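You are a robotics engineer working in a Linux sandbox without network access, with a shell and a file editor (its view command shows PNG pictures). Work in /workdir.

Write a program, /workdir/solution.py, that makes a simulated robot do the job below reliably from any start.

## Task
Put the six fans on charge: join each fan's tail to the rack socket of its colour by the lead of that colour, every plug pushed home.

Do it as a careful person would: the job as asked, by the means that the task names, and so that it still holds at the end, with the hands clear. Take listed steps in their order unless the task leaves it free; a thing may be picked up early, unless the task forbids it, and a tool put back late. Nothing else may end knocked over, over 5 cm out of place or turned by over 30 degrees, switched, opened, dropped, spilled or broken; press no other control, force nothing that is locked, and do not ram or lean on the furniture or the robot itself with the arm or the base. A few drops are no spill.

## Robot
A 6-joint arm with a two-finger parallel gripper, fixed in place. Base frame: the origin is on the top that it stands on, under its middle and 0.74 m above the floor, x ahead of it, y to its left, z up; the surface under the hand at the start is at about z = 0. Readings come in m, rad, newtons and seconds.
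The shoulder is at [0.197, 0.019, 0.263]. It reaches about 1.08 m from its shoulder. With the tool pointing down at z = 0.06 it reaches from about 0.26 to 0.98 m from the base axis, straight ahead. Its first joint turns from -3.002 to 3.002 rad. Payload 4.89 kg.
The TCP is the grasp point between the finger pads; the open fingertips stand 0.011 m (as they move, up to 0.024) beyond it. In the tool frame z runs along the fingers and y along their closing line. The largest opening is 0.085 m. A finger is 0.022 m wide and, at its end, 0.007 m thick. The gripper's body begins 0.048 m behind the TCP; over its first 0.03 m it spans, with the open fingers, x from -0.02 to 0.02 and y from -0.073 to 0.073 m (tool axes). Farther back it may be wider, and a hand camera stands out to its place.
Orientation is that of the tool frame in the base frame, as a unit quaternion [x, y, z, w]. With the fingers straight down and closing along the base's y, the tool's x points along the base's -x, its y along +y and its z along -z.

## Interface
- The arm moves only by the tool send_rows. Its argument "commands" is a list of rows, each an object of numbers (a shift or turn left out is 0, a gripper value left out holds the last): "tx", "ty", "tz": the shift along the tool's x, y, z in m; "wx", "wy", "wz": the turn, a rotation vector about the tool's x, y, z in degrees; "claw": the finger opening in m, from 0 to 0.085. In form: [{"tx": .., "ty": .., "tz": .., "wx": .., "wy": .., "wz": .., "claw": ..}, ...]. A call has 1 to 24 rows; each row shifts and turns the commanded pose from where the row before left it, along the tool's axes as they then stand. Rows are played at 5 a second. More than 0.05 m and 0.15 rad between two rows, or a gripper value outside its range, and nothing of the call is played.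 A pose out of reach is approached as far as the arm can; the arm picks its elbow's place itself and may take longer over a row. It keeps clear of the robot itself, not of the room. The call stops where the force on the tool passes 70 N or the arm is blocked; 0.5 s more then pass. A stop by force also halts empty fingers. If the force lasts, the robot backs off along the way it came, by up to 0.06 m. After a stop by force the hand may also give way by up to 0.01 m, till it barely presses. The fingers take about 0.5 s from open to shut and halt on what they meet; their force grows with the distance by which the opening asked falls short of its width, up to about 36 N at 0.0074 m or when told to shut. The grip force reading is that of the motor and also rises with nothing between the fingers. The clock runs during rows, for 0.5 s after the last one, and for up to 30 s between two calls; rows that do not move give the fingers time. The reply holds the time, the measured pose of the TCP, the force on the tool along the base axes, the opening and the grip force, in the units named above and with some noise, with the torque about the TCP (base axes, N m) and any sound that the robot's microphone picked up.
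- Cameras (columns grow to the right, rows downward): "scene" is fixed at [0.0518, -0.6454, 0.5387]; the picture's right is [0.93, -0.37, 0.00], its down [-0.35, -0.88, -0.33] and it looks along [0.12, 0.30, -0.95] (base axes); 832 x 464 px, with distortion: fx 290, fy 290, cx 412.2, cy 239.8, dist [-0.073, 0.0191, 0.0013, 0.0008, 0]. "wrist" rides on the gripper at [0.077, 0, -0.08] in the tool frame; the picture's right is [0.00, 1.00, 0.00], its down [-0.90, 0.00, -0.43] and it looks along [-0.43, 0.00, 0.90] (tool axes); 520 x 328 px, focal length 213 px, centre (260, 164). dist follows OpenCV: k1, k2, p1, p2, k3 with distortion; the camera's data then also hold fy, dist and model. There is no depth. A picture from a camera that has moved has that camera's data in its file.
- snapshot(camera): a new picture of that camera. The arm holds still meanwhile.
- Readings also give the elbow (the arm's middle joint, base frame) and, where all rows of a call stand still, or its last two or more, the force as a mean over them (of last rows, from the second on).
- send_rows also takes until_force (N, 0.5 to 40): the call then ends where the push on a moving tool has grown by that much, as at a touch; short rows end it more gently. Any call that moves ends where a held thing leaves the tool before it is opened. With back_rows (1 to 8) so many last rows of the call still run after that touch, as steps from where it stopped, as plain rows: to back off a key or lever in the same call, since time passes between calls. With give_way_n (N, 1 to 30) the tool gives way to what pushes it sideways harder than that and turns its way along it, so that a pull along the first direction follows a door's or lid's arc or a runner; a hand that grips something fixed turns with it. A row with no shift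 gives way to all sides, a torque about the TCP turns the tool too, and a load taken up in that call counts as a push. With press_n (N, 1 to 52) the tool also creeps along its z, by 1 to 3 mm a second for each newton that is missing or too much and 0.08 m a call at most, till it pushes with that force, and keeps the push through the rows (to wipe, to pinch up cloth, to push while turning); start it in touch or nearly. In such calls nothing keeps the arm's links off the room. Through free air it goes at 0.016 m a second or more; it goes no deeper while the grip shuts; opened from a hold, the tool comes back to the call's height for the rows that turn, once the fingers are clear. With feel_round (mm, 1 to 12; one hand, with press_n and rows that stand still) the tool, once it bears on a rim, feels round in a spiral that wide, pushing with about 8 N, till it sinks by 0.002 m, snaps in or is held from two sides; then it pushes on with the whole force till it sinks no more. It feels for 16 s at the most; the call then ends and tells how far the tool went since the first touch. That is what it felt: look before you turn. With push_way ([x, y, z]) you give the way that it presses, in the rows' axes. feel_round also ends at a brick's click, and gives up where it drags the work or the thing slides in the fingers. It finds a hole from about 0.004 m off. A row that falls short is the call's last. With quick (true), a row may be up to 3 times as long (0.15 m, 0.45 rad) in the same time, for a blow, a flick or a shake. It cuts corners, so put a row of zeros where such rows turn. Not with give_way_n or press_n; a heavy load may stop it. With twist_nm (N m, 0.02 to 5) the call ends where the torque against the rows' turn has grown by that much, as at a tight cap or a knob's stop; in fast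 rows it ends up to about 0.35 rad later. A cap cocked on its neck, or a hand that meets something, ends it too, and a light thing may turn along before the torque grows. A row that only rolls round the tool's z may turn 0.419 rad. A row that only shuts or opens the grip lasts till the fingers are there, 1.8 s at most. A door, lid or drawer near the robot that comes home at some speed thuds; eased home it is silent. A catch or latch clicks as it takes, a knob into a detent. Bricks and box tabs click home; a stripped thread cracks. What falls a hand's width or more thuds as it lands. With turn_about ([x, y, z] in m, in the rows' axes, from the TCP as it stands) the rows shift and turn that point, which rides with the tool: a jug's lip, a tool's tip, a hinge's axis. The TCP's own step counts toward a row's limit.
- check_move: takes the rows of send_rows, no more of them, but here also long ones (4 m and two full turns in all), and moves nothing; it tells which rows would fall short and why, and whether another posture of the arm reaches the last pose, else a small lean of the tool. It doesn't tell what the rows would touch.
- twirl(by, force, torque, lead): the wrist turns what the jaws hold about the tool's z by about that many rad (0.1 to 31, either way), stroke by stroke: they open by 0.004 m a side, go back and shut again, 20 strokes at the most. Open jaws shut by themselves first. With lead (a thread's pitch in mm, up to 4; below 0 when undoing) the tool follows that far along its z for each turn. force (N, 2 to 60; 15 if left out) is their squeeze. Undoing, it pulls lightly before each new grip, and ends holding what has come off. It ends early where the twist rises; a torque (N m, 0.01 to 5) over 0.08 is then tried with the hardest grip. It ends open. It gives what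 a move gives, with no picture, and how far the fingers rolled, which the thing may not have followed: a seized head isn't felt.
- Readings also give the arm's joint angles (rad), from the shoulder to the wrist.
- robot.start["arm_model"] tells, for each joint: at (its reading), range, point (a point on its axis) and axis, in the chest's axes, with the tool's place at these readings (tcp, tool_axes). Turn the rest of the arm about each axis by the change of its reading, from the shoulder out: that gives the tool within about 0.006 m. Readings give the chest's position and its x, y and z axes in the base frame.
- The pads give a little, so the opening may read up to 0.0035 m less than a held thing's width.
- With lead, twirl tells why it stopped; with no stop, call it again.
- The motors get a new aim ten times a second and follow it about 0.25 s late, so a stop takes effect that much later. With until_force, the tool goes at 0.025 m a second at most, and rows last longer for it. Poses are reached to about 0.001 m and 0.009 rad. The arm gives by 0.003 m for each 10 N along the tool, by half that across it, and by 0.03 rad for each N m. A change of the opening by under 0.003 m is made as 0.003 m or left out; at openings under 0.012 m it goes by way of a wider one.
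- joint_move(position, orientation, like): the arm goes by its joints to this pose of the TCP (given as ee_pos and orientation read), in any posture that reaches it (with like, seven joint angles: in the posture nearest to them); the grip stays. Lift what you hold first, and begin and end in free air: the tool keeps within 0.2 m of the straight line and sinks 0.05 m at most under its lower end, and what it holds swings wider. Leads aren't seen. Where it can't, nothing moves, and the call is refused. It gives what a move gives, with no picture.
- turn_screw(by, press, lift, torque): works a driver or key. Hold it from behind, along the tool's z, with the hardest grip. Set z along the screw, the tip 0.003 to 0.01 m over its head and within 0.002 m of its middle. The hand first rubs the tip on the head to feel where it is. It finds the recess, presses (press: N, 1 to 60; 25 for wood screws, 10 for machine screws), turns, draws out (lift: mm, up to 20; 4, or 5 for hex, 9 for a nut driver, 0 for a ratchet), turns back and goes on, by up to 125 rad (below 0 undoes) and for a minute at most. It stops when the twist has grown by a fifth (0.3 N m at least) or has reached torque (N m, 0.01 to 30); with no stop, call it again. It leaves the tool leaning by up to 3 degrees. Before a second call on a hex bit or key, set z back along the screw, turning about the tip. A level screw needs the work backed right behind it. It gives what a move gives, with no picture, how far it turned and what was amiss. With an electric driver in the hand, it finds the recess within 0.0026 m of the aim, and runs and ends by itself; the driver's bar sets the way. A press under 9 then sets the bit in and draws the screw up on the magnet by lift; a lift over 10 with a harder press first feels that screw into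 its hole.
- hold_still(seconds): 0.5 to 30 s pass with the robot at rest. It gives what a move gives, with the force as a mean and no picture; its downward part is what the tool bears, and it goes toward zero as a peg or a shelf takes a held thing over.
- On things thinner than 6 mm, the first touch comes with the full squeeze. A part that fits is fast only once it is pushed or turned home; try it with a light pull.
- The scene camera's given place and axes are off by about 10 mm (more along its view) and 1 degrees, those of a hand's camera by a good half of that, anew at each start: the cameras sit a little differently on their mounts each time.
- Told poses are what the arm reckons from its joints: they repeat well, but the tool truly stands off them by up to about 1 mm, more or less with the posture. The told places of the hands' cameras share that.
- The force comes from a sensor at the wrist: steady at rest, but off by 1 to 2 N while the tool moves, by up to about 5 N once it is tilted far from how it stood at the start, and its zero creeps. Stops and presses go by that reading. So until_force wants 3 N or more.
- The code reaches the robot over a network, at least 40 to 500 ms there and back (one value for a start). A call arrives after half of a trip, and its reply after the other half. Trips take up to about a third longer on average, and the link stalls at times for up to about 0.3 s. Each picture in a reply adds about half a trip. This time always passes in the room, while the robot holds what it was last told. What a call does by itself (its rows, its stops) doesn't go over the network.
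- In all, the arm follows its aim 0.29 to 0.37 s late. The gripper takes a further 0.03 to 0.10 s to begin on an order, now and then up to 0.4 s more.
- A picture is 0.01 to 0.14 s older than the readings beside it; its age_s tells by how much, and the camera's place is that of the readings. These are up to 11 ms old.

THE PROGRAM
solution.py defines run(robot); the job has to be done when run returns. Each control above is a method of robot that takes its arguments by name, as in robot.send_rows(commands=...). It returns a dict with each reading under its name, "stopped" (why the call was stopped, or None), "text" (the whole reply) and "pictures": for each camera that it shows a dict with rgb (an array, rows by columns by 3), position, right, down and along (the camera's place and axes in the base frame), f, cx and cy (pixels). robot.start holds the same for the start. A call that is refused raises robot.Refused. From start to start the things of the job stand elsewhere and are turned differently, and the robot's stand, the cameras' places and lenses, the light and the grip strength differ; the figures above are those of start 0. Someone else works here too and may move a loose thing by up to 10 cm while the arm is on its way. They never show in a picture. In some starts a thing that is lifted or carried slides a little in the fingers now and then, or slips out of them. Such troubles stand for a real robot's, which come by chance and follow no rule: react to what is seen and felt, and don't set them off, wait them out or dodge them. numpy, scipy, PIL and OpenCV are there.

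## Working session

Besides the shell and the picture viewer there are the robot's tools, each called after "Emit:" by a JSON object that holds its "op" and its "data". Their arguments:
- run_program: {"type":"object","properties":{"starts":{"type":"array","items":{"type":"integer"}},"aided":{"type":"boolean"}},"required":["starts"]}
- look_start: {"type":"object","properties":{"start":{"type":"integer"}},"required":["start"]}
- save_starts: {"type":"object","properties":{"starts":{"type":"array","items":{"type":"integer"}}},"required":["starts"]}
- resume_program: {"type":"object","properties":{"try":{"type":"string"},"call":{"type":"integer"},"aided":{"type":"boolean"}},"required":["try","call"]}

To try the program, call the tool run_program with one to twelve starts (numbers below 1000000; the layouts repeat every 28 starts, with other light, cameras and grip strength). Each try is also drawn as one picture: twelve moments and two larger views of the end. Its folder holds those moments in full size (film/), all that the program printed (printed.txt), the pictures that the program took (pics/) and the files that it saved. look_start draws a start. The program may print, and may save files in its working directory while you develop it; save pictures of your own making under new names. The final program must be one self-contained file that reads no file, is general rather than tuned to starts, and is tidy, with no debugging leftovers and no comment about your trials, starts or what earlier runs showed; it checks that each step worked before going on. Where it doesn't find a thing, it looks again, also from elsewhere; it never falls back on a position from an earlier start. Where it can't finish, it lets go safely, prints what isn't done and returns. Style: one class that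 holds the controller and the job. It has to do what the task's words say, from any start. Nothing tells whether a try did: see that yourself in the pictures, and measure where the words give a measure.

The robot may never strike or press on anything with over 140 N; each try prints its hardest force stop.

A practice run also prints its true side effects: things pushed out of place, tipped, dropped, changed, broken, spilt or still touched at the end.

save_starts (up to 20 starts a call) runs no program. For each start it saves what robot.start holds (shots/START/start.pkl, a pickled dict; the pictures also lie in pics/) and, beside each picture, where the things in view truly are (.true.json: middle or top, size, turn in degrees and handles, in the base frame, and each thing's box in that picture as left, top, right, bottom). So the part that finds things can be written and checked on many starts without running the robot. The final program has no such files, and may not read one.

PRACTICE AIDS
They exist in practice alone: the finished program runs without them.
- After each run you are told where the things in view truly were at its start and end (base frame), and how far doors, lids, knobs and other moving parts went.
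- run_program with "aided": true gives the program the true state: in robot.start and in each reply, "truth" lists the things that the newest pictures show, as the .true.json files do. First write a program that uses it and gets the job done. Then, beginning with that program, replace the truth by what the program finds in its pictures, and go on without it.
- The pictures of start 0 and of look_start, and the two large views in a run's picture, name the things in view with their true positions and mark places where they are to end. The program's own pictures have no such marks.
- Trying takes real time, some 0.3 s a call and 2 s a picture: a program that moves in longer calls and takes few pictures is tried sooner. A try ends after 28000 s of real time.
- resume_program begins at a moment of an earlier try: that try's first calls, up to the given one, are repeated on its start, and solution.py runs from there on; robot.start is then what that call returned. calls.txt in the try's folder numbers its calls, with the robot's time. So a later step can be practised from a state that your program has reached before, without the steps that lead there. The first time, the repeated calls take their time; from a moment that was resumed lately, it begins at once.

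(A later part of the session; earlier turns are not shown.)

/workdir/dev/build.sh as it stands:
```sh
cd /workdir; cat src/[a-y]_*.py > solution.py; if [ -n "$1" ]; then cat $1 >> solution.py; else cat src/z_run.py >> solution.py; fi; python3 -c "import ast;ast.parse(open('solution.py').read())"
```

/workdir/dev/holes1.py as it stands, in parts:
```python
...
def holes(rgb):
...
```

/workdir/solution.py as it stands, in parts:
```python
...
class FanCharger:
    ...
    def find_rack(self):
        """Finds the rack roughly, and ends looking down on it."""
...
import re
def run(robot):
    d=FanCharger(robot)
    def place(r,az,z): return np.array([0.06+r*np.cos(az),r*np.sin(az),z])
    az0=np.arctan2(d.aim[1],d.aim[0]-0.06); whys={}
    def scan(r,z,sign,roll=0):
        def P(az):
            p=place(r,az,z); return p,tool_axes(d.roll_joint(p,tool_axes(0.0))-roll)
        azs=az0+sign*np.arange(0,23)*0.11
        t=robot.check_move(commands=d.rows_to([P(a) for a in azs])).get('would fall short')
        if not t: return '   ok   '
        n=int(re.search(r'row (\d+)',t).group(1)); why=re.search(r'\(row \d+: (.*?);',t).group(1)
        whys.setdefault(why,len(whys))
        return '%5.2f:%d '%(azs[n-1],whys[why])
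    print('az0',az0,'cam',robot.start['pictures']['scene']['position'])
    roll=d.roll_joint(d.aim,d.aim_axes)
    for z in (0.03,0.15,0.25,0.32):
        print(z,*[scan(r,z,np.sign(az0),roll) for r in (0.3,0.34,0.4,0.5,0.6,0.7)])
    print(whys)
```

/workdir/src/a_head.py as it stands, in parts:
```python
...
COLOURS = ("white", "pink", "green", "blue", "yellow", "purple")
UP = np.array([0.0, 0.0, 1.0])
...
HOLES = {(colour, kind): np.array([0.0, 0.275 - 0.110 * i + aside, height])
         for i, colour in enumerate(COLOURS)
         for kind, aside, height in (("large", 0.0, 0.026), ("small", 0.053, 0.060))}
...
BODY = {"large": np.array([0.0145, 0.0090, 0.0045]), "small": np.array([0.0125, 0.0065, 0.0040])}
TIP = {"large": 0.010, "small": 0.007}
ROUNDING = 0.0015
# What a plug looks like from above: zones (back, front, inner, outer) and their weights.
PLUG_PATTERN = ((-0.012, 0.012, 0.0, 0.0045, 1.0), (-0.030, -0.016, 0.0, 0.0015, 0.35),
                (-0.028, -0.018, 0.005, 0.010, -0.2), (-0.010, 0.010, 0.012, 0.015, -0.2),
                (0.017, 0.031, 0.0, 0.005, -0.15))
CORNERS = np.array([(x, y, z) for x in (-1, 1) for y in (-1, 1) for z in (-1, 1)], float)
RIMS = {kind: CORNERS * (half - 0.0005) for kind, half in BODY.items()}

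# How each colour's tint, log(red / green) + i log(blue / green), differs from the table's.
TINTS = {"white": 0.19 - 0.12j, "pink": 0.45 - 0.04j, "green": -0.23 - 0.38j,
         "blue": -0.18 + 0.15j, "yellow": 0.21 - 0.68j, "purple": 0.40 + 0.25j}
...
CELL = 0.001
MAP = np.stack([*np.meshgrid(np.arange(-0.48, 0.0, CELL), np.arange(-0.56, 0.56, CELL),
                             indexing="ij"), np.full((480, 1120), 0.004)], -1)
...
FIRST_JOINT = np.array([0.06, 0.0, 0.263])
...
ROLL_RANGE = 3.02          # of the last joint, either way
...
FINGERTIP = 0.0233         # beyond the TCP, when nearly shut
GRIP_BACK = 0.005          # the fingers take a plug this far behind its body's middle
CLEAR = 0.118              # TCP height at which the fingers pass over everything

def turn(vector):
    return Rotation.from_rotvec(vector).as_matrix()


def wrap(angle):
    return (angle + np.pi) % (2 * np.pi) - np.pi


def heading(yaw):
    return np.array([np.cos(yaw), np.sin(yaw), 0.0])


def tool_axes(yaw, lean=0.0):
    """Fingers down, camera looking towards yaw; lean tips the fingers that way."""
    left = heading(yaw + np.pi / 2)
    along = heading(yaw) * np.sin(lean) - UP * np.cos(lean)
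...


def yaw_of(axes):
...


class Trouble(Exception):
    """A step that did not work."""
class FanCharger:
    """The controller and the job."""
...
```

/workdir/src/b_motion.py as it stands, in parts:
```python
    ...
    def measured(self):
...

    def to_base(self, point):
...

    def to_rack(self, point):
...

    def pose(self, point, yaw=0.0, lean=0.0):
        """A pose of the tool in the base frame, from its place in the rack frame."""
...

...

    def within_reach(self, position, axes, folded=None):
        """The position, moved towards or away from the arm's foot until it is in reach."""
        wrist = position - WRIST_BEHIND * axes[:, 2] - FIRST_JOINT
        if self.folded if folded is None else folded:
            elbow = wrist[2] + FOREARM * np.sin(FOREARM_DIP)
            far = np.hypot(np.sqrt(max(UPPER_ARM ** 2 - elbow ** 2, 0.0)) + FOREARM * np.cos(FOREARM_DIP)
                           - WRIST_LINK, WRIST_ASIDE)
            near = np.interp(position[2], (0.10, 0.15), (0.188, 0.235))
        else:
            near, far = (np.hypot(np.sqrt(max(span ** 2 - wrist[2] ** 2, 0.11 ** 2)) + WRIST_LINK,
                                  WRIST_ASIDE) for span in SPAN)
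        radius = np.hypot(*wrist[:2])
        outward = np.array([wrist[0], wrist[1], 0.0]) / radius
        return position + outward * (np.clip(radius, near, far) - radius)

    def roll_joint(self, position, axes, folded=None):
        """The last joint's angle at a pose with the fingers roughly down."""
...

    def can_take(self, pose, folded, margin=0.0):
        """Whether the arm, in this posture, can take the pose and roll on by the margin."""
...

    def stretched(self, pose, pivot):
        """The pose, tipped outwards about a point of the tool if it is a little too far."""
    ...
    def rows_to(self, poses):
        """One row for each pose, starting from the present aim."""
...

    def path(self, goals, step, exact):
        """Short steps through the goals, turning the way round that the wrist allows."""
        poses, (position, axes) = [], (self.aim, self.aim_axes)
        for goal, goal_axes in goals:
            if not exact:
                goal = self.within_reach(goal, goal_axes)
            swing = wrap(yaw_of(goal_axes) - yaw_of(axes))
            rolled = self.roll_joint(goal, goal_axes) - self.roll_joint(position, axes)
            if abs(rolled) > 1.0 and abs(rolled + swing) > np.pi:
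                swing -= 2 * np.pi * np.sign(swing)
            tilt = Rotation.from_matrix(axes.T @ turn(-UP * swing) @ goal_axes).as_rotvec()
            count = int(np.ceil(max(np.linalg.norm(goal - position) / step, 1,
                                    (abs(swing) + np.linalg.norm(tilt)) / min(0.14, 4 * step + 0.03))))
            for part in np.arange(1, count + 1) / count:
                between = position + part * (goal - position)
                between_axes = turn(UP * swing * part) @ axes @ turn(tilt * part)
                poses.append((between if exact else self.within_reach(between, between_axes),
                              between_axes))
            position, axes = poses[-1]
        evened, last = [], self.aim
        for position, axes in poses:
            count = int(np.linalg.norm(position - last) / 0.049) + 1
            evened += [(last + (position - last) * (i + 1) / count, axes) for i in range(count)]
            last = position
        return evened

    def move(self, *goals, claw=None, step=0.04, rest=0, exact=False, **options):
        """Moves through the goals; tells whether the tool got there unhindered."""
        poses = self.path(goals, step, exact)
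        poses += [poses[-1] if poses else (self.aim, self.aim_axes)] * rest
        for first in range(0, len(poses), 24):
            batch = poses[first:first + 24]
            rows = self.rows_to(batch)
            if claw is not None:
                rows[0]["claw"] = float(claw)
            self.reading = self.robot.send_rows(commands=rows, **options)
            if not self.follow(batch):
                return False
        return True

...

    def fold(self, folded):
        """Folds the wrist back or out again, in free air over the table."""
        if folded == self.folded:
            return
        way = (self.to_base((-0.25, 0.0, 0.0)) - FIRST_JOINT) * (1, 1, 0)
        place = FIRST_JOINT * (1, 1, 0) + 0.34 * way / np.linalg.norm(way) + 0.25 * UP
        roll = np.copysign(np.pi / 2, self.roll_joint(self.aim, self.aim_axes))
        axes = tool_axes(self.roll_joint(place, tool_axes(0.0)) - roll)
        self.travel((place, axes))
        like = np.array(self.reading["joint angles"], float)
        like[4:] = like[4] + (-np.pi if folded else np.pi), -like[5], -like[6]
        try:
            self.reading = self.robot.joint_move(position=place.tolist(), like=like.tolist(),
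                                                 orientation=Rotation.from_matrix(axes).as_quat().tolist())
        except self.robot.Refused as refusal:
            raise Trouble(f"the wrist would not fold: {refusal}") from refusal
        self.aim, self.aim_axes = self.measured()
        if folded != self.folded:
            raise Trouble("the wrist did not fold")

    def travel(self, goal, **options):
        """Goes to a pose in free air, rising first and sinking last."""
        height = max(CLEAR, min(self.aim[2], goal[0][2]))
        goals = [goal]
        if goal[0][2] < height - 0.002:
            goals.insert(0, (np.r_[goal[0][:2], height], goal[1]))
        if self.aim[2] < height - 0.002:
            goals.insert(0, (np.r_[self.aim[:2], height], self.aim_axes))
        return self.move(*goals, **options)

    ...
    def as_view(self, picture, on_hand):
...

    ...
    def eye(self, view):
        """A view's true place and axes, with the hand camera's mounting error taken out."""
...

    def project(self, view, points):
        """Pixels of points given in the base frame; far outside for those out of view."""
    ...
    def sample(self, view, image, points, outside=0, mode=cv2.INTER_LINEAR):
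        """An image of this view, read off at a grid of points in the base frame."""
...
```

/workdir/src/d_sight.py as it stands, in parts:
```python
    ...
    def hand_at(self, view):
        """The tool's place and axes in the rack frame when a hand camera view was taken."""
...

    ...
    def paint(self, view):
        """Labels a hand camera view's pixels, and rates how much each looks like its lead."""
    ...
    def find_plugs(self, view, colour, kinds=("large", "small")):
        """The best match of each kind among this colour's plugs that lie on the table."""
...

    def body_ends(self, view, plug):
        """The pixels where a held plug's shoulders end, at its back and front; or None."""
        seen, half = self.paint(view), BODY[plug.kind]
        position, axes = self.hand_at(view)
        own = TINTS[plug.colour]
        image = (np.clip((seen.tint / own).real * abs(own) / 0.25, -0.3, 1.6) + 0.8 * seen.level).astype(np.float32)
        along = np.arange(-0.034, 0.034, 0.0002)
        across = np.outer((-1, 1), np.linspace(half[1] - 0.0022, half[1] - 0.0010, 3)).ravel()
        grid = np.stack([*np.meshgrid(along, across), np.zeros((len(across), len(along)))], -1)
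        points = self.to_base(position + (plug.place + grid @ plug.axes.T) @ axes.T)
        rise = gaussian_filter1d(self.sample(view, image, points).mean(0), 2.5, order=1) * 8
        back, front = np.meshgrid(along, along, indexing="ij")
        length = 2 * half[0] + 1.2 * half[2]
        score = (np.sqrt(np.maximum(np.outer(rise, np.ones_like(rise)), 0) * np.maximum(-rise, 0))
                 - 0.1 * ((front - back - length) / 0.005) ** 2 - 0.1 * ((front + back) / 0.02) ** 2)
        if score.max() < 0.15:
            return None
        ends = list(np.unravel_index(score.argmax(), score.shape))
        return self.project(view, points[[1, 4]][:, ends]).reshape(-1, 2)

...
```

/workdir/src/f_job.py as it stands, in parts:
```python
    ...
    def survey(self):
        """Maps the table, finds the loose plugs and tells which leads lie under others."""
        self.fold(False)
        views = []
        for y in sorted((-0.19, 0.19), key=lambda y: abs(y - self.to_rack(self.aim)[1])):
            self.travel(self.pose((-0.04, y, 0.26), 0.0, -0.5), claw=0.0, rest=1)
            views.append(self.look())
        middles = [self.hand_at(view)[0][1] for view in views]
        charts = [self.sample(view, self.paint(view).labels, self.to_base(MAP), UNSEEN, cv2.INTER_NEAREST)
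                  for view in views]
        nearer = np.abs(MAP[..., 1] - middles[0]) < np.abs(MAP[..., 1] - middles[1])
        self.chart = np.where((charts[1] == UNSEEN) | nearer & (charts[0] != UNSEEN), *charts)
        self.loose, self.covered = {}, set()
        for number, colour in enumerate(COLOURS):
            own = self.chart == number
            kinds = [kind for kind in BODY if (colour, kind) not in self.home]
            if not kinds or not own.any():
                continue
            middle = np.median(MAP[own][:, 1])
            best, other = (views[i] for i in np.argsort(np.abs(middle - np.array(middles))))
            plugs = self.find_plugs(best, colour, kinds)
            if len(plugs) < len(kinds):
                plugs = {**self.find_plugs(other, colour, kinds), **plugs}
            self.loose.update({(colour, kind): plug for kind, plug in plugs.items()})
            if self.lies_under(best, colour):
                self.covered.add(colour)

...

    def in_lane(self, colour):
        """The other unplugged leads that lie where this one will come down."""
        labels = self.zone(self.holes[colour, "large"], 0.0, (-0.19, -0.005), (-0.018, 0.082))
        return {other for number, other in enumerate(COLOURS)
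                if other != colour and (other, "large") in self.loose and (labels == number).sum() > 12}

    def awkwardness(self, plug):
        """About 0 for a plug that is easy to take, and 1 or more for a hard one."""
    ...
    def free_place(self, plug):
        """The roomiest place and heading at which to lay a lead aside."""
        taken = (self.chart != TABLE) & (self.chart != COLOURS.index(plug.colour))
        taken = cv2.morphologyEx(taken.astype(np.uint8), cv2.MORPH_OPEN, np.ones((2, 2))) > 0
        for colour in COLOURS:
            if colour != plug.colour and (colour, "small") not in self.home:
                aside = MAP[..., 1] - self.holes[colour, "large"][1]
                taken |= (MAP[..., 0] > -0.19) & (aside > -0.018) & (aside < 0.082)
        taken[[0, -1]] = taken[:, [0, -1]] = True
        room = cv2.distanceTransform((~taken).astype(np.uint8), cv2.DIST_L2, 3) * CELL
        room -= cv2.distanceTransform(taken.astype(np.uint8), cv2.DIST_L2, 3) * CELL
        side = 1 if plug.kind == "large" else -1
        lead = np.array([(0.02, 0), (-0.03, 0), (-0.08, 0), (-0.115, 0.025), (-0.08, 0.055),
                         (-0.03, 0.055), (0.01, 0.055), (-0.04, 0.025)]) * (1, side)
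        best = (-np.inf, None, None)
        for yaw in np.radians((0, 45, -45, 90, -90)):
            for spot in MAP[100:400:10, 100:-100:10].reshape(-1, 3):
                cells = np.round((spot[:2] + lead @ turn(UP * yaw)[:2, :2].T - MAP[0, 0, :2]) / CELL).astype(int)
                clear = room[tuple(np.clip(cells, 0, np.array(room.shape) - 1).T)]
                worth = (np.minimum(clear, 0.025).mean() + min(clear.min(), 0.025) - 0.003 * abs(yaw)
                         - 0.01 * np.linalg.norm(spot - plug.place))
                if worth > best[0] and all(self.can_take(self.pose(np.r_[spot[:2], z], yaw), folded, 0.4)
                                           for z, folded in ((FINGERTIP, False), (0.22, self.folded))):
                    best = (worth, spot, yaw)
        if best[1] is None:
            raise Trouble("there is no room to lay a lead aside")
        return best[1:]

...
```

```bash
cd /workdir; python3 - <<'E'
import re
def sub(f,a,b,n=1):
    s=open(f).read(); assert s.count(a)>=1,(f,a); open(f,'w').write(s.replace(a,b) if n==0 else s.replace(a,b,n))
# head
sub('src/a_head.py',"RIMS = {kind: CORNERS * (half - 0.0005) for kind, half in BODY.items()}\n","")
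sub('src/a_head.py',"GRIP_BACK = 0.005 ","FINGER_WIDTH = 0.022\nGRIP_BACK = 0.005 ")
sub('src/a_head.py','''TIP = {"large": 0.010, "small": 0.007}\n''','''TIP = {"large": 0.010, "small": 0.007}\nOTHER_END = {"large": "small", "small": "large"}\n''')
# sight
s=open('src/d_sight.py').read()
s=s[:s.index('    def body_ends')]+'''    def body_ends(self, view, plug):
        """The picture's rows at which a held plug's body ends, at its back and front; or None."""
        seen, half = self.paint(view), BODY[plug.kind]
        position, axes = self.hand_at(view)
        own = TINTS[plug.colour]
        image = np.clip((seen.tint / own).real * abs(own) / 0.25, -0.3, 1.6) + 0.8 * seen.level
        along = np.arange(-0.034, 0.034, 0.0002)
        across = np.outer((-1, 1), np.linspace(half[1] - 0.0022, half[1] - 0.0010, 3)).ravel()
        grid = np.stack([*np.meshgrid(along, across), np.zeros((len(across), len(along)))], -1)
        points = self.to_base(position + (plug.place + grid @ LEVEL_GRIP.T) @ axes.T)
        rise = gaussian_filter1d(self.sample(view, image.astype(np.float32), points).mean(0), 2.5, order=1) * 8
        back, front = np.meshgrid(along, along, indexing="ij")
        length = 2 * half[0] + 1.2 * half[2]
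        score = (np.sqrt(np.outer(np.maximum(rise, 0), np.maximum(-rise, 0)))
                 - 0.1 * ((front - back - length) / 0.005) ** 2 - 0.1 * ((front + back) / 0.02) ** 2)
        if score.max() < 0.15:
            return None
        return self.project(view, points[0, list(np.unravel_index(score.argmax(), score.shape))])[:, 1]
'''
open('src/d_sight.py','w').write(s)
sub('src/a_head.py',"CLEAR = 0.118 ","LEVEL_GRIP = np.diag([-1.0, 1.0, -1.0])    # a held plug's axes in the tool frame\nCLEAR = 0.118 ")
# motion
sub('src/b_motion.py','''    def within_reach(self, position, axes, folded=None):
        """The position, moved towards or away from the arm's foot until it is in reach."""''','''    def within_reach(self, position, axes, folded=None, berth=0.0):
        """The position, moved towards or away from the arm's foot until it is in reach.

        berth: how much farther than needed the hand keeps from the foot while it is high up.
        """''')
sub('src/b_motion.py','''        radius = np.hypot(*wrist[:2])
        outward''','''        near += berth * np.clip((position[2] - CLEAR - 0.01) / 0.05, 0.0, 1.0)
        radius = np.hypot(*wrist[:2])
        outward''')
sub('src/b_motion.py','''    def path(self, goals, step, exact):''','''    def path(self, goals, step=0.04, exact=False, berth=0.0):''')
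sub('src/b_motion.py','''goal = self.within_reach(goal, goal_axes)''','''goal = self.within_reach(goal, goal_axes, berth=berth)''')
sub('src/b_motion.py','''                poses.append((between if exact else self.within_reach(between, between_axes),
                              between_axes))''','''                if not exact:
                    between = self.within_reach(between, between_axes, berth=berth)
                poses.append((between, between_axes))''')
sub('src/b_motion.py','''    def move(self, *goals, claw=None, step=0.04, rest=0, exact=False, **options):
        """Moves through the goals; tells whether the tool got there unhindered."""
        poses = self.path(goals, step, exact)
''','''    def passable(self, poses):
        """Whether the arm can go through the poses without meeting its own stand."""
        some = poses[::-(len(poses) // 24 + 1)][::-1]
        return not self.robot.check_move(commands=self.rows_to(some)).get("would fall short")

    def move(self, *goals, claw=None, step=0.04, rest=0, exact=False, **options):
        """Moves through the goals; tells whether the tool got there unhindered."""
        poses = self.path(goals, step, exact)
        if not exact and any(position[2] > CLEAR + 0.02 for position, _ in poses):
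            wider = (self.path(goals, step, exact, berth) for berth in (0.0, 0.05, 0.10, 0.15, 0.20))
            poses = next(filter(self.passable, wider), poses)
''')
s=open('src/b_motion.py').read()
i,j=s.index('    def fold(self'),s.index('    def travel(')
s=s[:i]+'''    def fold(self, folded):
        """Folds the wrist back or out again, in free air over the table."""
        for radius, x in ((0.41, -0.12), (0.41, 0.0), (0.44, -0.06), (0.37, -0.06), (0.41, -0.22)):
            if folded == self.folded:
                return
            way = (self.to_base((x, 0.0, 0.0)) - FIRST_JOINT) * (1, 1, 0)
            place = FIRST_JOINT * (1, 1, 0) + radius * way / np.linalg.norm(way) + 0.22 * UP
            roll = np.copysign(np.pi / 2, self.roll_joint(self.aim, self.aim_axes))
            axes = tool_axes(self.roll_joint(place, tool_axes(0.0)) - roll)
            self.travel((place, axes))
            like = np.array(self.reading["joint angles"], float)
            like[4:] = like[4] + (-np.pi if folded else np.pi), -like[5], -roll
            try:
                self.reading = self.robot.joint_move(position=place.tolist(), like=like.tolist(),
                                                     orientation=Rotation.from_matrix(axes).as_quat().tolist())
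            except self.robot.Refused:
                continue
            self.aim, self.aim_axes = self.measured()
        if folded != self.folded:
            raise Trouble("the wrist did not fold")

'''+s[j:]
open('src/b_motion.py','w').write(s)
E
cat > src/e_hands.py <<'E'

    # ---------------------------------------------------------- handling a plug

    def grasp_pose(self, plug):
        """The pose with the fingertips on the table on both sides of a lying plug."""
        position, axes = self.pose(np.r_[plug.place[:2], FINGERTIP] - GRIP_BACK * heading(plug.yaw), plug.yaw)
        roll = self.roll_joint(position, axes)
        spare = roll - np.clip(roll, 0.03 - ROLL_RANGE, ROLL_RANGE - 0.03)
        return self.stretched((position, turn(UP * spare) @ axes), UP * FINGERTIP)

    def carrying(self, kind, place, yaw=0.0):
        """The tool's pose that brings the middle of a plug in the fingers, level, to a place."""
        held = self.held.place if self.held else np.array([-GRIP_BACK, 0.0, FINGERTIP - BODY[kind][2]])
        axes = tool_axes(self.yaw + yaw)
        return self.stretched((self.to_base(place) - axes @ held, axes), held)

    def seat(self, colour, kind):
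        """Where the middle of a plug's body is when the plug is home."""
        return self.holes[colour, kind] - (BODY[kind][0], 0, 0)

    def look_closely(self, plug):
        """Finds a lying plug again from straight above."""
        for _ in range(3):
            above = self.pose(np.r_[plug.place[:2], CLEAR] + 0.06 * heading(plug.yaw), plug.yaw)
            if abs(self.roll_joint(*above)) > ROLL_RANGE - 0.1:
                above = self.pose(np.r_[plug.place[:2], CLEAR] + (0.06, 0, 0))
            self.travel(above, claw=2 * BODY[plug.kind][1] + 0.012, rest=1)
            kinds = [kind for kind in BODY if (plug.colour, kind) not in self.home]
            found = self.find_plugs(self.look(), plug.colour, kinds).get(plug.kind)
            if found is None:
                break
            if np.linalg.norm(found.place - plug.place) < 0.025:
                return found
            plug = found
        raise Trouble(f"the {plug.kind} {plug.colour} plug is not where it was expected")

    def take_hold(self, colour, kind, place):
        """Shuts the fingers on the plug whose middle is at this place, and checks the grip."""
        gap = self.grip(0.0)
        square = abs(gap - 2 * BODY[kind][1]) < 0.0016
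        if not square and abs(gap - 2 * BODY[kind][2]) > 0.002:
            raise Trouble(f"the fingers did not shut on the {kind} {colour} plug")
        position, axes = self.measured()
        self.held = SimpleNamespace(colour=colour, kind=kind, gap=gap, square=square, ends=None,
                                    place=(self.to_base(place) - position) @ axes * (1, 0, 1))
        if square:
            self.held.ends = self.body_ends(self.look(), self.held)

    def pick(self, plug):
        """Takes a lying plug by the sides of its body."""
        position, axes = self.grasp_pose(plug)
        if not self.can_take((position, axes), self.folded):
            raise Trouble(f"the {plug.kind} {plug.colour} plug is out of reach")
        if not self.travel((position + 0.016 * UP, axes)):
            raise Trouble("the hand did not get to the plug")
        self.move((position - 0.002 * UP, axes), step=0.003, until_force=5, exact=True)
        touch = self.measured()[0]
        if touch[2] > position[2] + 0.0055:
            raise Trouble("a finger came down on something")
        self.move((np.r_[position[:2], touch[2] + 0.0004], axes), exact=True)
        self.take_hold(plug.colour, plug.kind, np.r_[plug.place[:2], BODY[plug.kind][2]])

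    def pull_out(self, colour, kind):
        """Takes a plug out of its hole again."""
        seat = self.seat(colour, kind)
        if not self.travel(self.carrying(kind, seat), claw=2 * BODY[kind][1] + 0.012, rest=1):
            raise Trouble("the hand did not get to the plug")
        self.take_hold(colour, kind, seat)
        if not self.move(self.carrying(kind, seat - (TIP[kind] + 0.014, 0, 0)),
                         step=0.002, until_force=38, exact=True):
            self.let_go()
            raise Trouble(f"the {kind} {colour} plug would not come out")
        self.home.discard((colour, kind))
        self.carry(self.carrying(kind, seat - (0.045, 0, 0)), step=0.01, exact=True)

    def carry(self, *goals, **options):
        """Moves the held plug, and checks that it is still there."""
        done = self.move(*goals, **options)
        if self.reading["finger_gap"] < self.held.gap - 0.003:
            raise Trouble(f"the {self.held.kind} {self.held.colour} plug slipped out of the fingers")
        if not done:
            raise Trouble("the hand was held up on its way")

    def land_lead(self, place, yaw):
        """Lifts the held lead clear and lowers it so that it lies as a U beside this place."""
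        height = 0.255 if self.folded else 0.30
        start, start_yaw = self.to_rack(self.aim), yaw_of(self.aim_axes) - self.yaw
        side = 1 if self.held.kind == "large" else -1
        hang, lower, last = (np.r_[place[:2], z] + ahead * heading(yaw) + side * left * heading(yaw + np.pi / 2)
                             for ahead, left, z in ((0.055, 0.045, height), (0.055, 0.045, 0.24), (0.005, 0.0, 0.16)))
        back = min(-0.07, (start[0] + hang[0]) / 2)
        self.carry(self.pose(np.r_[start[:2], max(start[2], 0.08)], start_yaw), step=0.02)
        self.carry(self.pose((min(start[0], -0.07), start[1], height), start_yaw),
                   self.pose((back, (start[1] + hang[1]) / 2, height), start_yaw), self.pose(hang, yaw),
                   step=0.03, rest=5)
        self.carry(self.pose(lower, yaw), self.pose(last, yaw), self.pose(place, yaw), step=0.02)

    def set_down(self):
        """Lowers the held plug on to the table, so that it lies flat, lets go and rises."""
        place, axes = self.to_rack(self.aim), self.aim_axes
        place[0] = min(place[0], -0.06)
        tip = self.to_base(np.r_[place[:2], 0.0])
        goals = [(self.to_base(place), axes)]
        if not self.held.square:
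            side = 1 if self.setbacks[self.held.colour, self.held.kind] % 2 else -1
            axes = axes @ turn((0.7 * side, 0, 0))
            tip[2] += 0.006
            goals.append((tip + 0.05 * UP - FINGERTIP * axes[:, 2], axes))
        position = tip - FINGERTIP * axes[:, 2]
        self.move(*goals, (position + 0.02 * UP, axes), step=0.02)
        self.move((position - 0.001 * UP, axes), step=0.003, until_force=4, exact=True)
        self.let_go()

    def let_go(self):
        self.grip(min(0.085, self.reading["finger_gap"] + 0.011))
        self.held = None
        self.move((np.r_[self.aim[:2], max(self.aim[2], CLEAR)], self.aim_axes), step=0.025)

    def has_slid(self):
        """Whether the plug sits otherwise in the fingers than when it was taken."""
        ends = self.body_ends(self.look(), self.held)
        if ends is None or self.held.ends is None:
            return True
        back, front = ends - self.held.ends
        return abs(back + front) > 2.4 or abs(back - front) > 3.2

    def snapped(self):
        return "snap" in str(self.reading.get("heard", ""))

    def plug_in(self, offsets):
        """Pushes the held plug into its hole, trying these (left, up) offsets; False if blocked."""
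        colour, kind = self.held.colour, self.held.kind
        seat = self.seat(colour, kind)

        def at(depth, offset=(0.0, 0.0)):
            return self.carrying(kind, seat + (depth - TIP[kind], *offset))

        for offset in offsets:
            self.carry(at(-0.005, offset), step=0.015, rest=1, exact=True)
            self.move(at(TIP[kind] + 0.014, offset), step=0.0016, until_force=22, exact=True)
            depth = (self.measured()[0] - at(0.0)[0]) @ heading(self.yaw)
            if self.snapped() or depth > 0.003:
                break
            self.carry(at(-0.005, offset), step=0.005, exact=True)
        else:
            self.carry(at(-0.04), step=0.015, exact=True)
            return False
        if not self.snapped():
            self.move(at(TIP[kind] + 0.014, offset), step=0.0016, until_force=32, exact=True)
        home = self.snapped()
        self.let_go()
        if not (home or self.press_home(colour, kind)):
            raise Trouble(f"the {kind} {colour} plug did not go home")
        self.home.add((colour, kind))
        return True

    def press_home(self, colour, kind):
        """Pushes a plug that is in its hole by its shoulders; tells whether it is home."""
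        seat = self.seat(colour, kind)

        def at(shift):
            return self.carrying(kind, seat + (shift + GRIP_BACK - BODY[kind][0] - FINGER_WIDTH / 2, 0, -0.001))

        def beyond():
            return (self.measured()[0] - at(0.0)[0]) @ heading(self.yaw)

        if not self.travel(at(-TIP[kind] - 0.002), claw=0.028):
            raise Trouble("the hand did not get behind the plug")
        self.grip(0.008)
        self.move(at(0.016), step=0.0016, until_force=40, exact=True)
        snapped, depth = self.snapped(), beyond()
        if not snapped and depth < -0.0005:
            self.move(at(0.018), step=0.0016, exact=True)
            snapped = self.snapped()
            self.move(at(-0.004), step=0.004, exact=True)
            self.move(at(0.008), step=0.001, until_force=6, exact=True)
            depth = beyond()
        self.move(at(min(depth, 0.0) - 0.003), step=0.004, exact=True)
        self.grip(0.017)
        self.let_go()
        return snapped or -0.0015 < depth < 0.004
E
python3 - <<'E'
s=open('/workdir/src/f_job.py').read()
def sub(a,b):
    global s
    assert s.count(a)==1,a; s=s.replace(a,b)
sub('''        for y in sorted((-0.19, 0.19), key=lambda y: abs(y - self.to_rack(self.aim)[1])):
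            self.travel(self.pose((-0.04, y, 0.26), 0.0, -0.5), claw=0.0, rest=1)''','''        back, aside = ((-0.04, 0.19), (-0.10, 0.24), (-0.01, 0.15))[sum(self.setbacks.values()) % 3]
        for y in sorted((-aside, aside), key=lambda y: abs(y - self.to_rack(self.aim)[1])):
            self.travel(self.pose((back, y, 0.26), 0.0, -0.5), claw=0.0, rest=1)''')
sub('''        return {other for number, other in enumerate(COLOURS)
                if other != colour and (other, "large") in self.loose and (labels == number).sum() > 12}''','''        return {other for number, other in enumerate(COLOURS)
                if other != colour and not self.plugged(other) and (labels == number).sum() > 12}''')
sub('''    def in_lane(self''','''    def plugged(self, colour):
        """The kinds of this lead's plugs that are home."""
        return [kind for kind in BODY if (colour, kind) in self.home]

    def in_lane(self''')
i=s.index('        best = (-np.inf, None, None)')
s=s[:i]+'''        choices = []
        for yaw in np.radians((0, 45, -45, 90, -90)):
            spots = MAP[150:400:10, 100:-100:10].reshape(-1, 3)
            cells = np.round((spots[:, None, :2] + lead @ turn(UP * yaw)[:2, :2].T - MAP[0, 0, :2]) / CELL)
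            cells = np.clip(cells.astype(int), 0, np.array(room.shape) - 1)
            clear = np.minimum(room[cells[..., 0], cells[..., 1]], 0.025)
            worth = (clear.mean(1) + clear.min(1) - 0.003 * abs(yaw)
                     - 0.01 * np.linalg.norm(spots - plug.place, axis=1))
            choices += [(value, spot, yaw) for value, spot in zip(worth, spots)]
        later, barred = bool(self.posture_for(*self.approach(plug.colour, "large"))), []
        for _, spot, yaw in sorted(choices, key=lambda choice: -choice[0]):
            low, high = (self.pose(np.r_[spot[:2], z], yaw) for z in (FINGERTIP, 0.22))
            if (any(np.linalg.norm(spot - other) < 0.04 for other in barred)
                    or not (self.can_take(low, later, 0.4) and self.can_take(high, self.folded, 0.4))):
                continue
            behind = self.pose(np.r_[spot[:2], CLEAR] - (0.02, 0, 0), yaw)
            if self.passable(self.path([behind, low])):
                return spot, yaw
            barred.append(spot)
        raise Trouble("there is no room to lay a lead aside")

    def posture_for(self, *poses):
        """False or True: the wrist out or folded, whichever takes all the poses; or None."""
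        return next((folded for folded in (False, True)
                     if all(self.can_take(pose, folded) for pose in poses)), None)

    def approach(self, colour, kind):
        """The tool's poses with a plug in front of its hole, and with the plug home."""
        seat = self.seat(colour, kind)
        return [self.carrying(kind, seat - (back, 0, 0)) for back in (0.045 if kind == "large" else 0.06, 0.0)]

    def lay_aside(self, plug):
        """Moves a whole lead to a free part of the table."""
        self.fold(bool(self.posture_for(self.grasp_pose(plug))))
        plug = self.look_closely(plug)
        place, yaw = self.free_place(plug)
        self.pick(plug)
        self.land_lead(np.r_[place[:2], 0.045], yaw)
        self.set_down()

    def connect(self, plug):
        """Takes a plug from the table and pushes it home."""
        folded = self.posture_for(self.grasp_pose(plug), *self.approach(plug.colour, plug.kind))
        if folded is None and not self.plugged(plug.colour):
            return self.lay_aside(plug)
        self.fold(bool(folded))
        self.pick(self.look_closely(plug))
        self.bring_home()

    def redo(self, plug):
        """Pulls a lead's one plugged end out and lays the lead afresh, to free its other end."""
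        self.fold(bool(self.posture_for(*self.approach(plug.colour, plug.kind))))
        self.pull_out(plug.colour, plug.kind)
        self.setbacks[plug.colour, plug.kind] += 1
        self.setbacks[plug.colour, OTHER_END[plug.kind]] = 0
        self.bring_home()

    def bring_home(self):
        """Plugs the held plug in, taking it afresh if it has slid; then the lead's other end."""
        colour, kind = self.held.colour, self.held.kind
        if not self.plugged(colour):
            self.land_lead(self.to_rack(self.approach(colour, kind)[0][0]), 0.0)
        for offsets in (OFFSETS[:1], OFFSETS[:3], OFFSETS):
            position, axes = self.approach(colour, kind)[0]
            self.carry((np.r_[self.aim[:2], position[2]], self.aim_axes), (position, axes), step=0.02, rest=1)
            last = len(offsets) == len(OFFSETS)
            if self.held.square and (last or not self.has_slid()) and self.plug_in(offsets):
                return
            if last:
                raise Trouble(f"the {kind} {colour} plug did not enter its hole")
            self.set_down()
            self.pick(self.look_closely(self.expected(colour, kind, self.to_rack(self.aim))))

    @staticmethod
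    def expected(colour, kind, place):
        """A plug that is not seen yet, but should lie near this place."""
        return SimpleNamespace(colour=colour, kind=kind, place=np.r_[place[:2], BODY[kind][2]], yaw=0.0, cost=0.0)

    def loose_end(self, colour):
        """Where the other plug of a lead that has one end home should lie."""
        kind = OTHER_END[self.plugged(colour)[0]]
        return self.expected(colour, kind, self.holes[colour, kind] - (0.075, 0, 0))

    def next_step(self):
        """The best thing to do next: (method, plug)."""
        half_done = [colour for colour in COLOURS if len(self.plugged(colour)) == 1]
        for plug in map(self.loose_end, half_done):
            if not self.setbacks[plug.colour, plug.kind]:
                return self.connect, plug
        self.survey()
        steps = []
        for colour in half_done:
            guess, kind = self.loose_end(colour), self.plugged(colour)[0]
            steps.append((self.awkwardness(self.loose.get((colour, guess.kind), guess)) - 1.0,
                          self.connect, self.loose.get((colour, guess.kind), guess)))
            steps.append((0.9 + 0.7 * self.setbacks[colour, kind], self.redo,
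                          self.expected(colour, kind, self.seat(colour, kind))))
        for (colour, kind), plug in self.loose.items():
            if self.plugged(colour):
                continue
            effort = self.awkwardness(plug)
            if kind == "large":
                steps.append((effort + 3.0 * bool(self.in_lane(colour)), self.connect, plug))
            waiting = [len(self.in_lane(other)) for other in COLOURS
                       if not self.plugged(other) and colour in self.in_lane(other)]
            steps.append((effort + 0.6 + 0.3 * min(waiting, default=5) + 0.2 * (kind == "small"),
                          self.lay_aside, plug))
        if not steps:
            raise Trouble("no loose plug is in sight")
        return min(steps, key=lambda step: step[0])[1:]

    def inspect(self):
        """Looks at all the plugs from above, and feels those that do not look home."""
        self.fold(False)
        doubtful = []
        for pair in (COLOURS[:2], COLOURS[2:4], COLOURS[4:]):
            keys = [(colour, kind) for colour in pair for kind in BODY]
            middle = np.mean([self.holes[key][1] for key in keys])
            self.travel(self.pose((0.07, middle, 0.125)), claw=0.085, rest=1)
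            view = self.look()
            for colour, kind in keys:
                seat = self.seat(colour, kind)
                plug = self.fit_plug(view, colour, kind, seat, np.eye(3), (0.004, 0.0005, 0.0005, 0.01, 0.01, 0.01))
                if plug is None or plug.shown < 0.4 or seat[0] - plug.place[0] > 0.0015:
                    doubtful.append((colour, kind))
        for key in doubtful:
            self.fold(bool(self.posture_for(*self.approach(*key))))
            if not self.press_home(*key):
                self.home.discard(key)

    def recover(self):
        """Puts down whatever is held and gets the hand clear."""
        if self.held is not None and self.reading["finger_gap"] > 0.002:
            self.set_down()
        else:
            self.let_go()

    def work(self):
        """Does the whole job; tells whether all the plugs were seen or felt to be home."""
        self.find_rack()
        self.measure_rack()
        for _ in range(60):
            plug = None
            try:
                if len(self.home) < len(HOLES):
                    step, plug = self.next_step()
                    step(plug)
                    continue
                self.inspect()
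                if len(self.home) == len(HOLES):
                    return True
            except Trouble as trouble:
                print(f"Setback: {trouble}.")
                self.setbacks[(plug.colour, plug.kind) if plug else None] += 1
                self.recover()
        return False

    def run(self):
        try:
            checked = self.work()
            self.travel(self.pose((-0.10, 0.0, 0.22)))
        except (Trouble, self.robot.Refused) as trouble:
            print(f"Stopped: {trouble}.")
            checked = False
            self.recover()
        missing = [f"{kind} {colour}" for colour, kind in HOLES if (colour, kind) not in self.home]
        if missing:
            print("Not done. These plugs are not home:", ", ".join(missing))
        else:
            print("All six fans are on charge." if checked else "All plugs went home; the last check is not done.")
'''
open('/workdir/src/f_job.py','w').write(s)
h=open('/workdir/src/a_head.py').read()
h=h.replace('ROUNDING = 0.0015\n','''ROUNDING = 0.0015
# Where to try a plug that meets its hole's rim: (left, up) from the hole's middle.
OFFSETS = np.array([(0, 0), (0, 2), (0, -2), (2, 0), (-2, 0), (0, 4), (0, -4)]) * 0.001
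''')
open('/workdir/src/a_head.py','w').write(h)
open('/workdir/src/z_run.py','w').write('\n\ndef run(robot):\n    FanCharger(robot).run()\n')
E
cat > dev/t_dev.py <<'E'


import pickle,time,traceback,sys
def mm(v): return np.round(np.array(v)*1e3,1).tolist()
class Dev(FanCharger):
    def say(self,*a):
        open('dev.txt','a').write(' '.join(['%4.0f'%self.reading['time_s'],*map(str,a)])+'\n')
    def look(self,camera='wrist'):
        r=self.robot.snapshot(camera=camera)
        v=self.as_view(r['pictures'][camera],camera=='wrist'); v.truth=r.get('truth'); v.n=len(self.log); v.time=self.reading['time_s']
        self.log.append(SimpleNamespace(**{**vars(v),'held':self.held and SimpleNamespace(**vars(self.held)),'home':set(self.home)})); self.last=v; return v
    def true(self,c,k):
        for x in self.last.truth or []:
            if x['name']==f'{k} {c} plug': return 'TRUE',mm(self.to_rack(x['centre'])),round(np.degrees(wrap(np.radians(x['yaw']+90)-self.yaw))),x['tilt']
        return ()
    def passable(self,poses):
        ok=super().passable(poses)
        if not ok: self.say('  impassable to',mm(self.to_rack(poses[-1][0])))
        return ok
    def follow(self,poses):
        r=self.reading; p=self.measured()[0]
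        ok=super().follow(poses)
        if (not ok and 'changed by as much' not in str(r['stopped'])) or self.reading is not r:
            self.say('  LAG' if ok else '  SHORT',mm(self.to_rack(poses[-1][0])),mm(self.to_rack(p)),mm(self.to_rack(self.aim)),str(r['stopped'])[:90],r['joint angles'] if not ok else '')
        F=np.round(np.array(r['contact_force'])@turn(UP*self.yaw),1).tolist()
        if self.trace and (r['stopped'] or np.linalg.norm(F)>3): self.say('   push',mm(self.to_rack(p)),'F',F,'gap',r['finger_gap'],str(r['stopped'])[:17],r.get('heard') or '')
        elif r.get('heard') or np.linalg.norm(F)>6: self.say('  heard',r.get('heard'),F,mm(self.to_rack(p)))
        return ok
    def measure_rack(self):
        super().measure_rack(); self.say('rack',self.origin.round(4),np.degrees(self.yaw).round(2),'mount',mm(self.mount[:3]),np.degrees(self.mount[3:]).round(2))
    def fold(self,f):
        if f!=self.folded: self.say('fold',f)
        super().fold(f)
    def next_step(self):
        s,p=super().next_step(); self.say('STEP v%d'%self.last.n,s.__name__,p.kind,p.colour,'awk %.2f'%self.awkwardness(p),'covered',self.covered or '','loose',len(self.loose),'home',len(self.home)); return s,p
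    def look_closely(self,plug):
        p=super().look_closely(plug); self.say(' seen v%d'%self.last.n,mm(p.place),round(np.degrees(p.yaw)),'edge' if p.on_edge else 'flat','roll %d'%np.degrees(np.arcsin(p.axes[2,1])),'cost %.2f'%p.cost,*self.true(p.colour,p.kind)); return p
    def grip(self,o):
        z=self.to_rack(self.measured()[0])[2]; g=super().grip(o)
        if o==0: self.say(' grip z',mm(z),'gap',g,self.reading['grasp_force'])
        return g
    def body_ends(self,v,p):
        e=super().body_ends(v,p)
        if p.ends is not None or e is None: self.say(' ends v%d'%v.n,None if e is None else (e-p.ends).round(1),*self.true(p.colour,p.kind))
        return e
    def free_place(self,plug):
        p,y=super().free_place(plug); self.say(' aside to',mm(p),round(np.degrees(y))); return p,y
    def plug_in(self,o):
        self.trace=True
        try:
            ok=super().plug_in(o)
            if not ok: self.say(' BLOCKED')
            return ok
        finally: self.trace=False
    def press_home(self,c,k):
        self.trace=True; self.say(' PRESS',c,k)
        try:
            ok=super().press_home(c,k); self.say(' pressed',ok); return ok
        finally: self.trace=False
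    def inspect(self):
        self.insp=True
        try: super().inspect()
        finally: self.insp=False
    def fit_plug(self,v,c,k,*a):
        p=super().fit_plug(v,c,k,*a)
        if self.insp: self.say(' insp v%d'%v.n,c,k,p and (mm(p.place-self.seat(c,k)),round(float(p.shown),2),round(float(p.misfit),2)),*self.true(c,k))
        return p
    def recover(self):
        self.say('SETBACK',sys.exc_info()[1]); super().recover()
def finish(d,t):
    print('home',len(d.home),'pictures',len(d.log),'sim %.0f real %.0f'%(d.reading['time_s'],time.time()-t),'cpu %.0f'%time.process_time())
    for v in d.log: v.rgb=cv2.imencode('.png',v.rgb)[1]
    pickle.dump(dict(views=d.log,mount=d.mount,origin=d.origin,yaw=d.yaw,holes=d.holes),open('log.pkl','wb'))
def make(robot,cls=None):
    d=(cls or Dev)(robot); d.log=[]; d.trace=d.insp=False; return d
def run(robot):
    d=make(robot); t=time.time()
    try: d.run()
    except Exception: d.say(traceback.format_exc()); print(traceback.format_exc()[-600:])
    finish(d,t)
E
bash dev/build.sh dev/t_dev.py; python3 -m pyflakes solution.py 2>/dev/null | head
```

```text
(no output)
```

Emit:
{"op": "run_program", "data": {"starts": [0], "aided": true}}

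```text
start 0: the program ran to its end; ended at 625 s after 358 calls; force stops 0; side effects: none; picture: runs/021_start0/film.png
truly, at the start (base frame, m): white lead middle [0.19, -0.413, 0.002]; small white plug middle [0.26, -0.376, 0.004], turned -81.0 degrees; large white plug middle [0.268, -0.428, 0.005], turned -81.0 degrees; pink lead middle [0.153, -0.26, 0.002]; small pink plug middle [0.228, -0.234, 0.004], turned -90.0 degrees; large pink plug middle [0.227, -0.287, 0.005], turned -90.0 degrees; green lead middle [0.174, -0.566, 0.002]; small green plug middle [0.253, -0.561, 0.004], turned -105.0 degrees; large green plug middle [0.239, -0.612, 0.005], turned -105.0 degrees; blue lead middle [0.185, -0.498, 0.002]; small blue plug middle [0.257, -0.467, 0.004], turned -86.0 degrees; large blue plug middle [0.261, -0.52, 0.005], turned -86.0 degrees; yellow lead middle [0.158, -0.871, 0.002]; small yellow plug middle [0.231, -0.841, 0.004], turned -86.0 degrees; large yellow plug middle [0.234, -0.894, 0.005], turned -86.0 degrees; purple lead middle [0.122, -0.734, 0.002]
truly, at the end (base frame, m): white lead middle [0.226, -0.253, 0.028]; small white plug middle [0.298, -0.23, 0.06], turned -89.0 degrees; large white plug middle [0.297, -0.283, 0.026], turned -89.0 degrees; pink lead middle [0.227, -0.364, 0.029]; small pink plug middle [0.299, -0.34, 0.06], turned -89.0 degrees; large pink plug middle [0.299, -0.393, 0.026], turned -89.0 degrees; green lead middle [0.229, -0.473, 0.028]; small green plug middle [0.3, -0.45, 0.06], turned -89.0 degrees; large green plug middle [0.3, -0.503, 0.027], turned -89.0 degrees; blue lead middle [0.229, -0.584, 0.03]; small blue plug middle [0.302, -0.56, 0.06], turned -89.0 degrees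; large blue plug middle [0.302, -0.613, 0.026], turned -89.0 degrees; yellow lead middle [0.232, -0.693, 0.028]; small yellow plug middle [0.303, -0.67, 0.06], turned -89.0 degrees; large yellow plug middle [0.303, -0.723, 0.027], turned -89.0 degrees; purple lead middle [0.232, -0.804, 0.03]
All six fans are on charge.
home 12 pictures 76 sim 624 real 676 cpu 36
```

```bash
cd /workdir; cat runs/021_start0/dev.txt | cut -c1-200
```

```text
  28 rack [ 0.3151 -0.5578  0.0006] 0.68 mount [-1.1, -2.8, 4.2] [-0.4   0.43  0.06]
  36 STEP v11 lay_aside large white awk 0.00 covered  loose 12 home 0
  43  seen v12 [-46.1, 130.1, 4.8] 8 flat roll 0 cost 0.11 TRUE [-45.6, 130.4, 4.4] 8 90
  43  aside to [-240.0, 80.0, 4.0] 45
  52  grip z 22.8 gap 0.0179 35.7
  80 STEP v15 connect large pink awk 0.00 covered  loose 12 home 0
  88  seen v16 [-85.4, 271.7, 6.3] 0 flat roll 0 cost 0.11 TRUE [-84.9, 271.9, 4.4] -1 90
  97  grip z 23.0 gap 0.0179 35.9
 110  ends v18 [-0.3 -0. ] TRUE [-59.2, 164.6, 25.4] 0 90
 117    push [-18.9, 164.9, 45.5] F [-1.7, -0.3, 0.1] gap 0.0179 stopped in row 16 snap
 120 STEP v18 connect small pink awk 0.00 covered  loose 12 home 1
 121  seen v19 [-74.6, 226.7, 5.1] 24 flat roll 2 cost 0.12 TRUE [-75.4, 226.8, 3.4] 23 90
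 130  grip z 23.4 gap 0.0127 35.5
 133  ends v21 [-0.   0.5] TRUE [-73.6, 217.7, 59.4] 0 90
 139    push [-17.7, 217.9, 80.7] F [-1.7, 0.9, 0.6] gap 0.0127 stopped in row 14 snap
 149 STEP v23 connect large white awk 0.00 covered {'blue'} loose 10 home 2
 156  seen v24 [-234.0, 81.9, 4.8] 56 flat roll 0 cost 0.09 TRUE [-234.2, 82.6, 4.4] 56 88
 164  grip z 22.9 gap 0.0179 35.7
 180  ends v26 [-1.3  0.2] TRUE [-57.9, 274.6, 26.4] 0 93
 186    push [-24.2, 275.0, 44.7] F [0.1, 1.5, 0.6] gap 0.0179 stopped in row 11 
 189    push [-19.6, 275.1, 44.8] F [-2.3, -0.3, -0.5] gap 0.0179 stopped in row 11 snap
 192 STEP v26 connect small white awk 0.00 covered {'blue'} loose 10 home 3
 192 fold True
 203  seen v27 [-75.0, 332.1, 4.2] 21 flat roll 0 cost 0.14 TRUE [-75.2, 331.8, 3.4] 21 90
 211  grip z 23.4 gap 0.0127 35.8
 214  ends v29 [0.3 0. ] TRUE [-73.2, 328.7, 59.4] 0 90
 221    push [-18.0, 328.2, 80.4] F [-1.8, 0.5, 1.4] gap 0.0127 stopped in row 13 snap
 224 fold False
 238 STEP v31 lay_aside large green awk 0.00 covered  loose 8 home 4
 243  seen v32 [-77.7, -52.9, 5.2] -15 flat roll -2 cost 0.09 TRUE [-76.8, -53.2, 4.4] -16 90
 243  aside to [-220.0, 50.0, 4.0] 0
 252  grip z 22.9 gap 0.0179 35.8
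 278 STEP v35 connect large blue awk 0.00 covered  loose 8 home 4
 284  seen v36 [-54.7, 38.9, 4.8] 4 flat roll 0 cost 0.07 TRUE [-53.7, 38.5, 4.4] 3 90
 293  grip z 22.7 gap 0.0179 35.9
 306  ends v38 [-0.3  0.2] TRUE [-58.8, -55.5, 25.4] 0 90
 312    push [-20.4, -55.1, 45.7] F [-1.5, -0.3, 1.5] gap 0.0179 stopped in row 17 snap
 315 STEP v38 connect small blue awk 0.00 covered  loose 8 home 5
 317  seen v39 [-78.1, 6.3, 4.0] 27 flat roll 3 cost 0.06 TRUE [-79.1, 5.8, 3.4] 26 90
 325  grip z 23.0 gap 0.0127 36.2
 329  ends v41 [0.3 0.5] TRUE [-74.2, -2.3, 59.4] 0 90
 335    push [-18.1, -2.1, 80.4] F [-1.0, 1.2, 1.1] gap 0.0127 stopped in row 15 snap
 345 STEP v43 connect large green awk 0.00 covered  loose 6 home 6
 350  seen v44 [-214.6, 47.2, 4.8] 13 flat roll 0 cost 0.10 TRUE [-214.6, 47.4, 4.4] 13 87
 358  grip z 23.0 gap 0.0179 35.7
 372  ends v46 [-0.3 -0. ] TRUE [-58.5, 54.5, 25.4] 0 87
 378    push [-19.9, 55.0, 45.9] F [-1.9, 0.1, 1.3] gap 0.0179 stopped in row 16 snap
 382 STEP v46 connect small green awk 0.00 covered  loose 6 home 7
 383  seen v47 [-73.1, 114.9, 4.5] 22 flat roll 3 cost 0.10 TRUE [-73.8, 114.7, 3.4] 22 90
 392  grip z 23.1 gap 0.0127 36.0
 395  ends v49 [0. 0.] TRUE [-73.9, 107.7, 59.4] 0 90
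 402    push [-17.9, 108.2, 80.3] F [-2.0, 0.8, 1.3] gap 0.0127 stopped in row 15 snap
 411 STEP v51 lay_aside large yellow awk 0.00 covered  loose 4 home 8
 416  seen v52 [-85.2, -334.8, 5.5] 3 flat roll -2 cost 0.07 TRUE [-85.1, -335.2, 4.4] 3 90
 416  aside to [-190.0, -110.0, 4.0] 0
 424  grip z 22.9 gap 0.0179 35.9
 451 STEP v55 connect large purple awk 0.00 covered  loose 4 home 8
 456  seen v56 [-116.4, -181.4, 5.7] 15 flat roll 0 cost 0.08
 465  grip z 22.6 gap 0.0179 35.6
 478  ends v58 [-0.   0.2]
 485    push [-18.7, -275.1, 46.0] F [-1.9, 0.4, 0.9] gap 0.0179 stopped in row 18 snap
 488 STEP v58 connect small purple awk 0.00 covered  loose 4 home 9
 489  seen v59 [-77.1, -215.1, 4.6] 25 flat roll 1 cost 0.07
 498  grip z 23.1 gap 0.0127 35.9
 501  ends v61 [ 0.3 -0. ]
 507    push [-17.4, -222.3, 80.3] F [-1.4, 1.5, 0.7] gap 0.0127 stopped in row 16 snap
 517 STEP v63 connect large yellow awk 0.00 covered  loose 2 home 10
 522  seen v64 [-185.9, -112.1, 5.5] 14 flat roll 0 cost 0.07 TRUE [-185.5, -112.0, 4.4] 14 87
 530  grip z 22.8 gap 0.0179 35.9
 544  ends v66 [-2.2 -3.2] TRUE [-59.1, -164.5, 23.4] 0 87
 554  seen v67 [-59.6, -167.6, 5.5] 15 flat roll -2 cost 0.07 TRUE [-59.1, -167.5, 5.4] 15 84
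 562  grip z 23.0 gap 0.0179 36.2
 565  ends v69 [-0.3  0. ] TRUE [-60.1, -165.4, 26.4] 0 84
 572    push [-21.3, -165.3, 45.5] F [-0.6, 0.6, 1.3] gap 0.0179 stopped in row 17 snap
 575 STEP v69 connect small yellow awk 0.00 covered  loose 2 home 11
 576  seen v70 [-74.1, -107.3, 4.6] 21 flat roll 2 cost 0.08 TRUE [-75.4, -107.3, 3.4] 21 90
 585  grip z 23.0 gap 0.0127 36.0
 588  ends v72 [0.3 0.5] TRUE [-73.5, -112.3, 59.4] 0 90
 594    push [-17.9, -111.9, 80.3] F [-1.8, 1.3, 0.5] gap 0.0127 stopped in row 15 snap
 600  insp v73 white large ([-1.1, -0.2, -0.1], 1.13, 0.1) TRUE [-14.9, 275.0, 25.4] 0 91
 600  insp v73 white small ([-0.7, -0.3, -0.2], 1.23, 0.1) TRUE [-13.2, 328.0, 59.4] 0 91
 600  insp v73 pink large ([-0.9, -0.4, 0.2], 1.27, 0.06) TRUE [-14.2, 165.0, 25.4] 0 90
 600  insp v73 pink small ([-0.6, -0.5, 0.1], 1.11, 0.05) TRUE [-13.5, 218.0, 59.4] 0 91
 604  insp v74 green large ([-1.0, -0.2, -0.0], 1.14, 0.06) TRUE [-14.5, 55.0, 26.4] 0 89
 604  insp v74 green small ([-0.5, -0.3, -0.1], 1.23, 0.06) TRUE [-13.9, 108.0, 59.4] 0 91
 604  insp v74 blue large ([-0.9, -0.4, 0.1], 1.26, 0.05) TRUE [-14.8, -55.0, 25.4] 0 90
 604  insp v74 blue small ([-0.8, -0.4, -0.0], 1.11, 0.05) TRUE [-14.2, -2.0, 59.4] 0 91
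 607  insp v75 yellow large ([-2.3, 0.0, 0.1], 1.21, 0.04) TRUE [-16.1, -165.0, 26.4] 0 88
 607  insp v75 yellow small ([-0.6, -0.1, -0.1], 1.24, 0.05) TRUE [-13.5, -112.0, 60.4] 0 90
 607  insp v75 purple large ([-1.1, -0.2, 0.0], 1.28, 0.05)
 607  insp v75 purple small ([-1.0, -0.2, -0.0], 1.11, 0.05)
 607  PRESS yellow large
 616    push [-40.3, -165.1, 43.3] F [-1.9, 0.8, -0.2] gap 0.0068 stopped in row 18 
 622  pressed True
```

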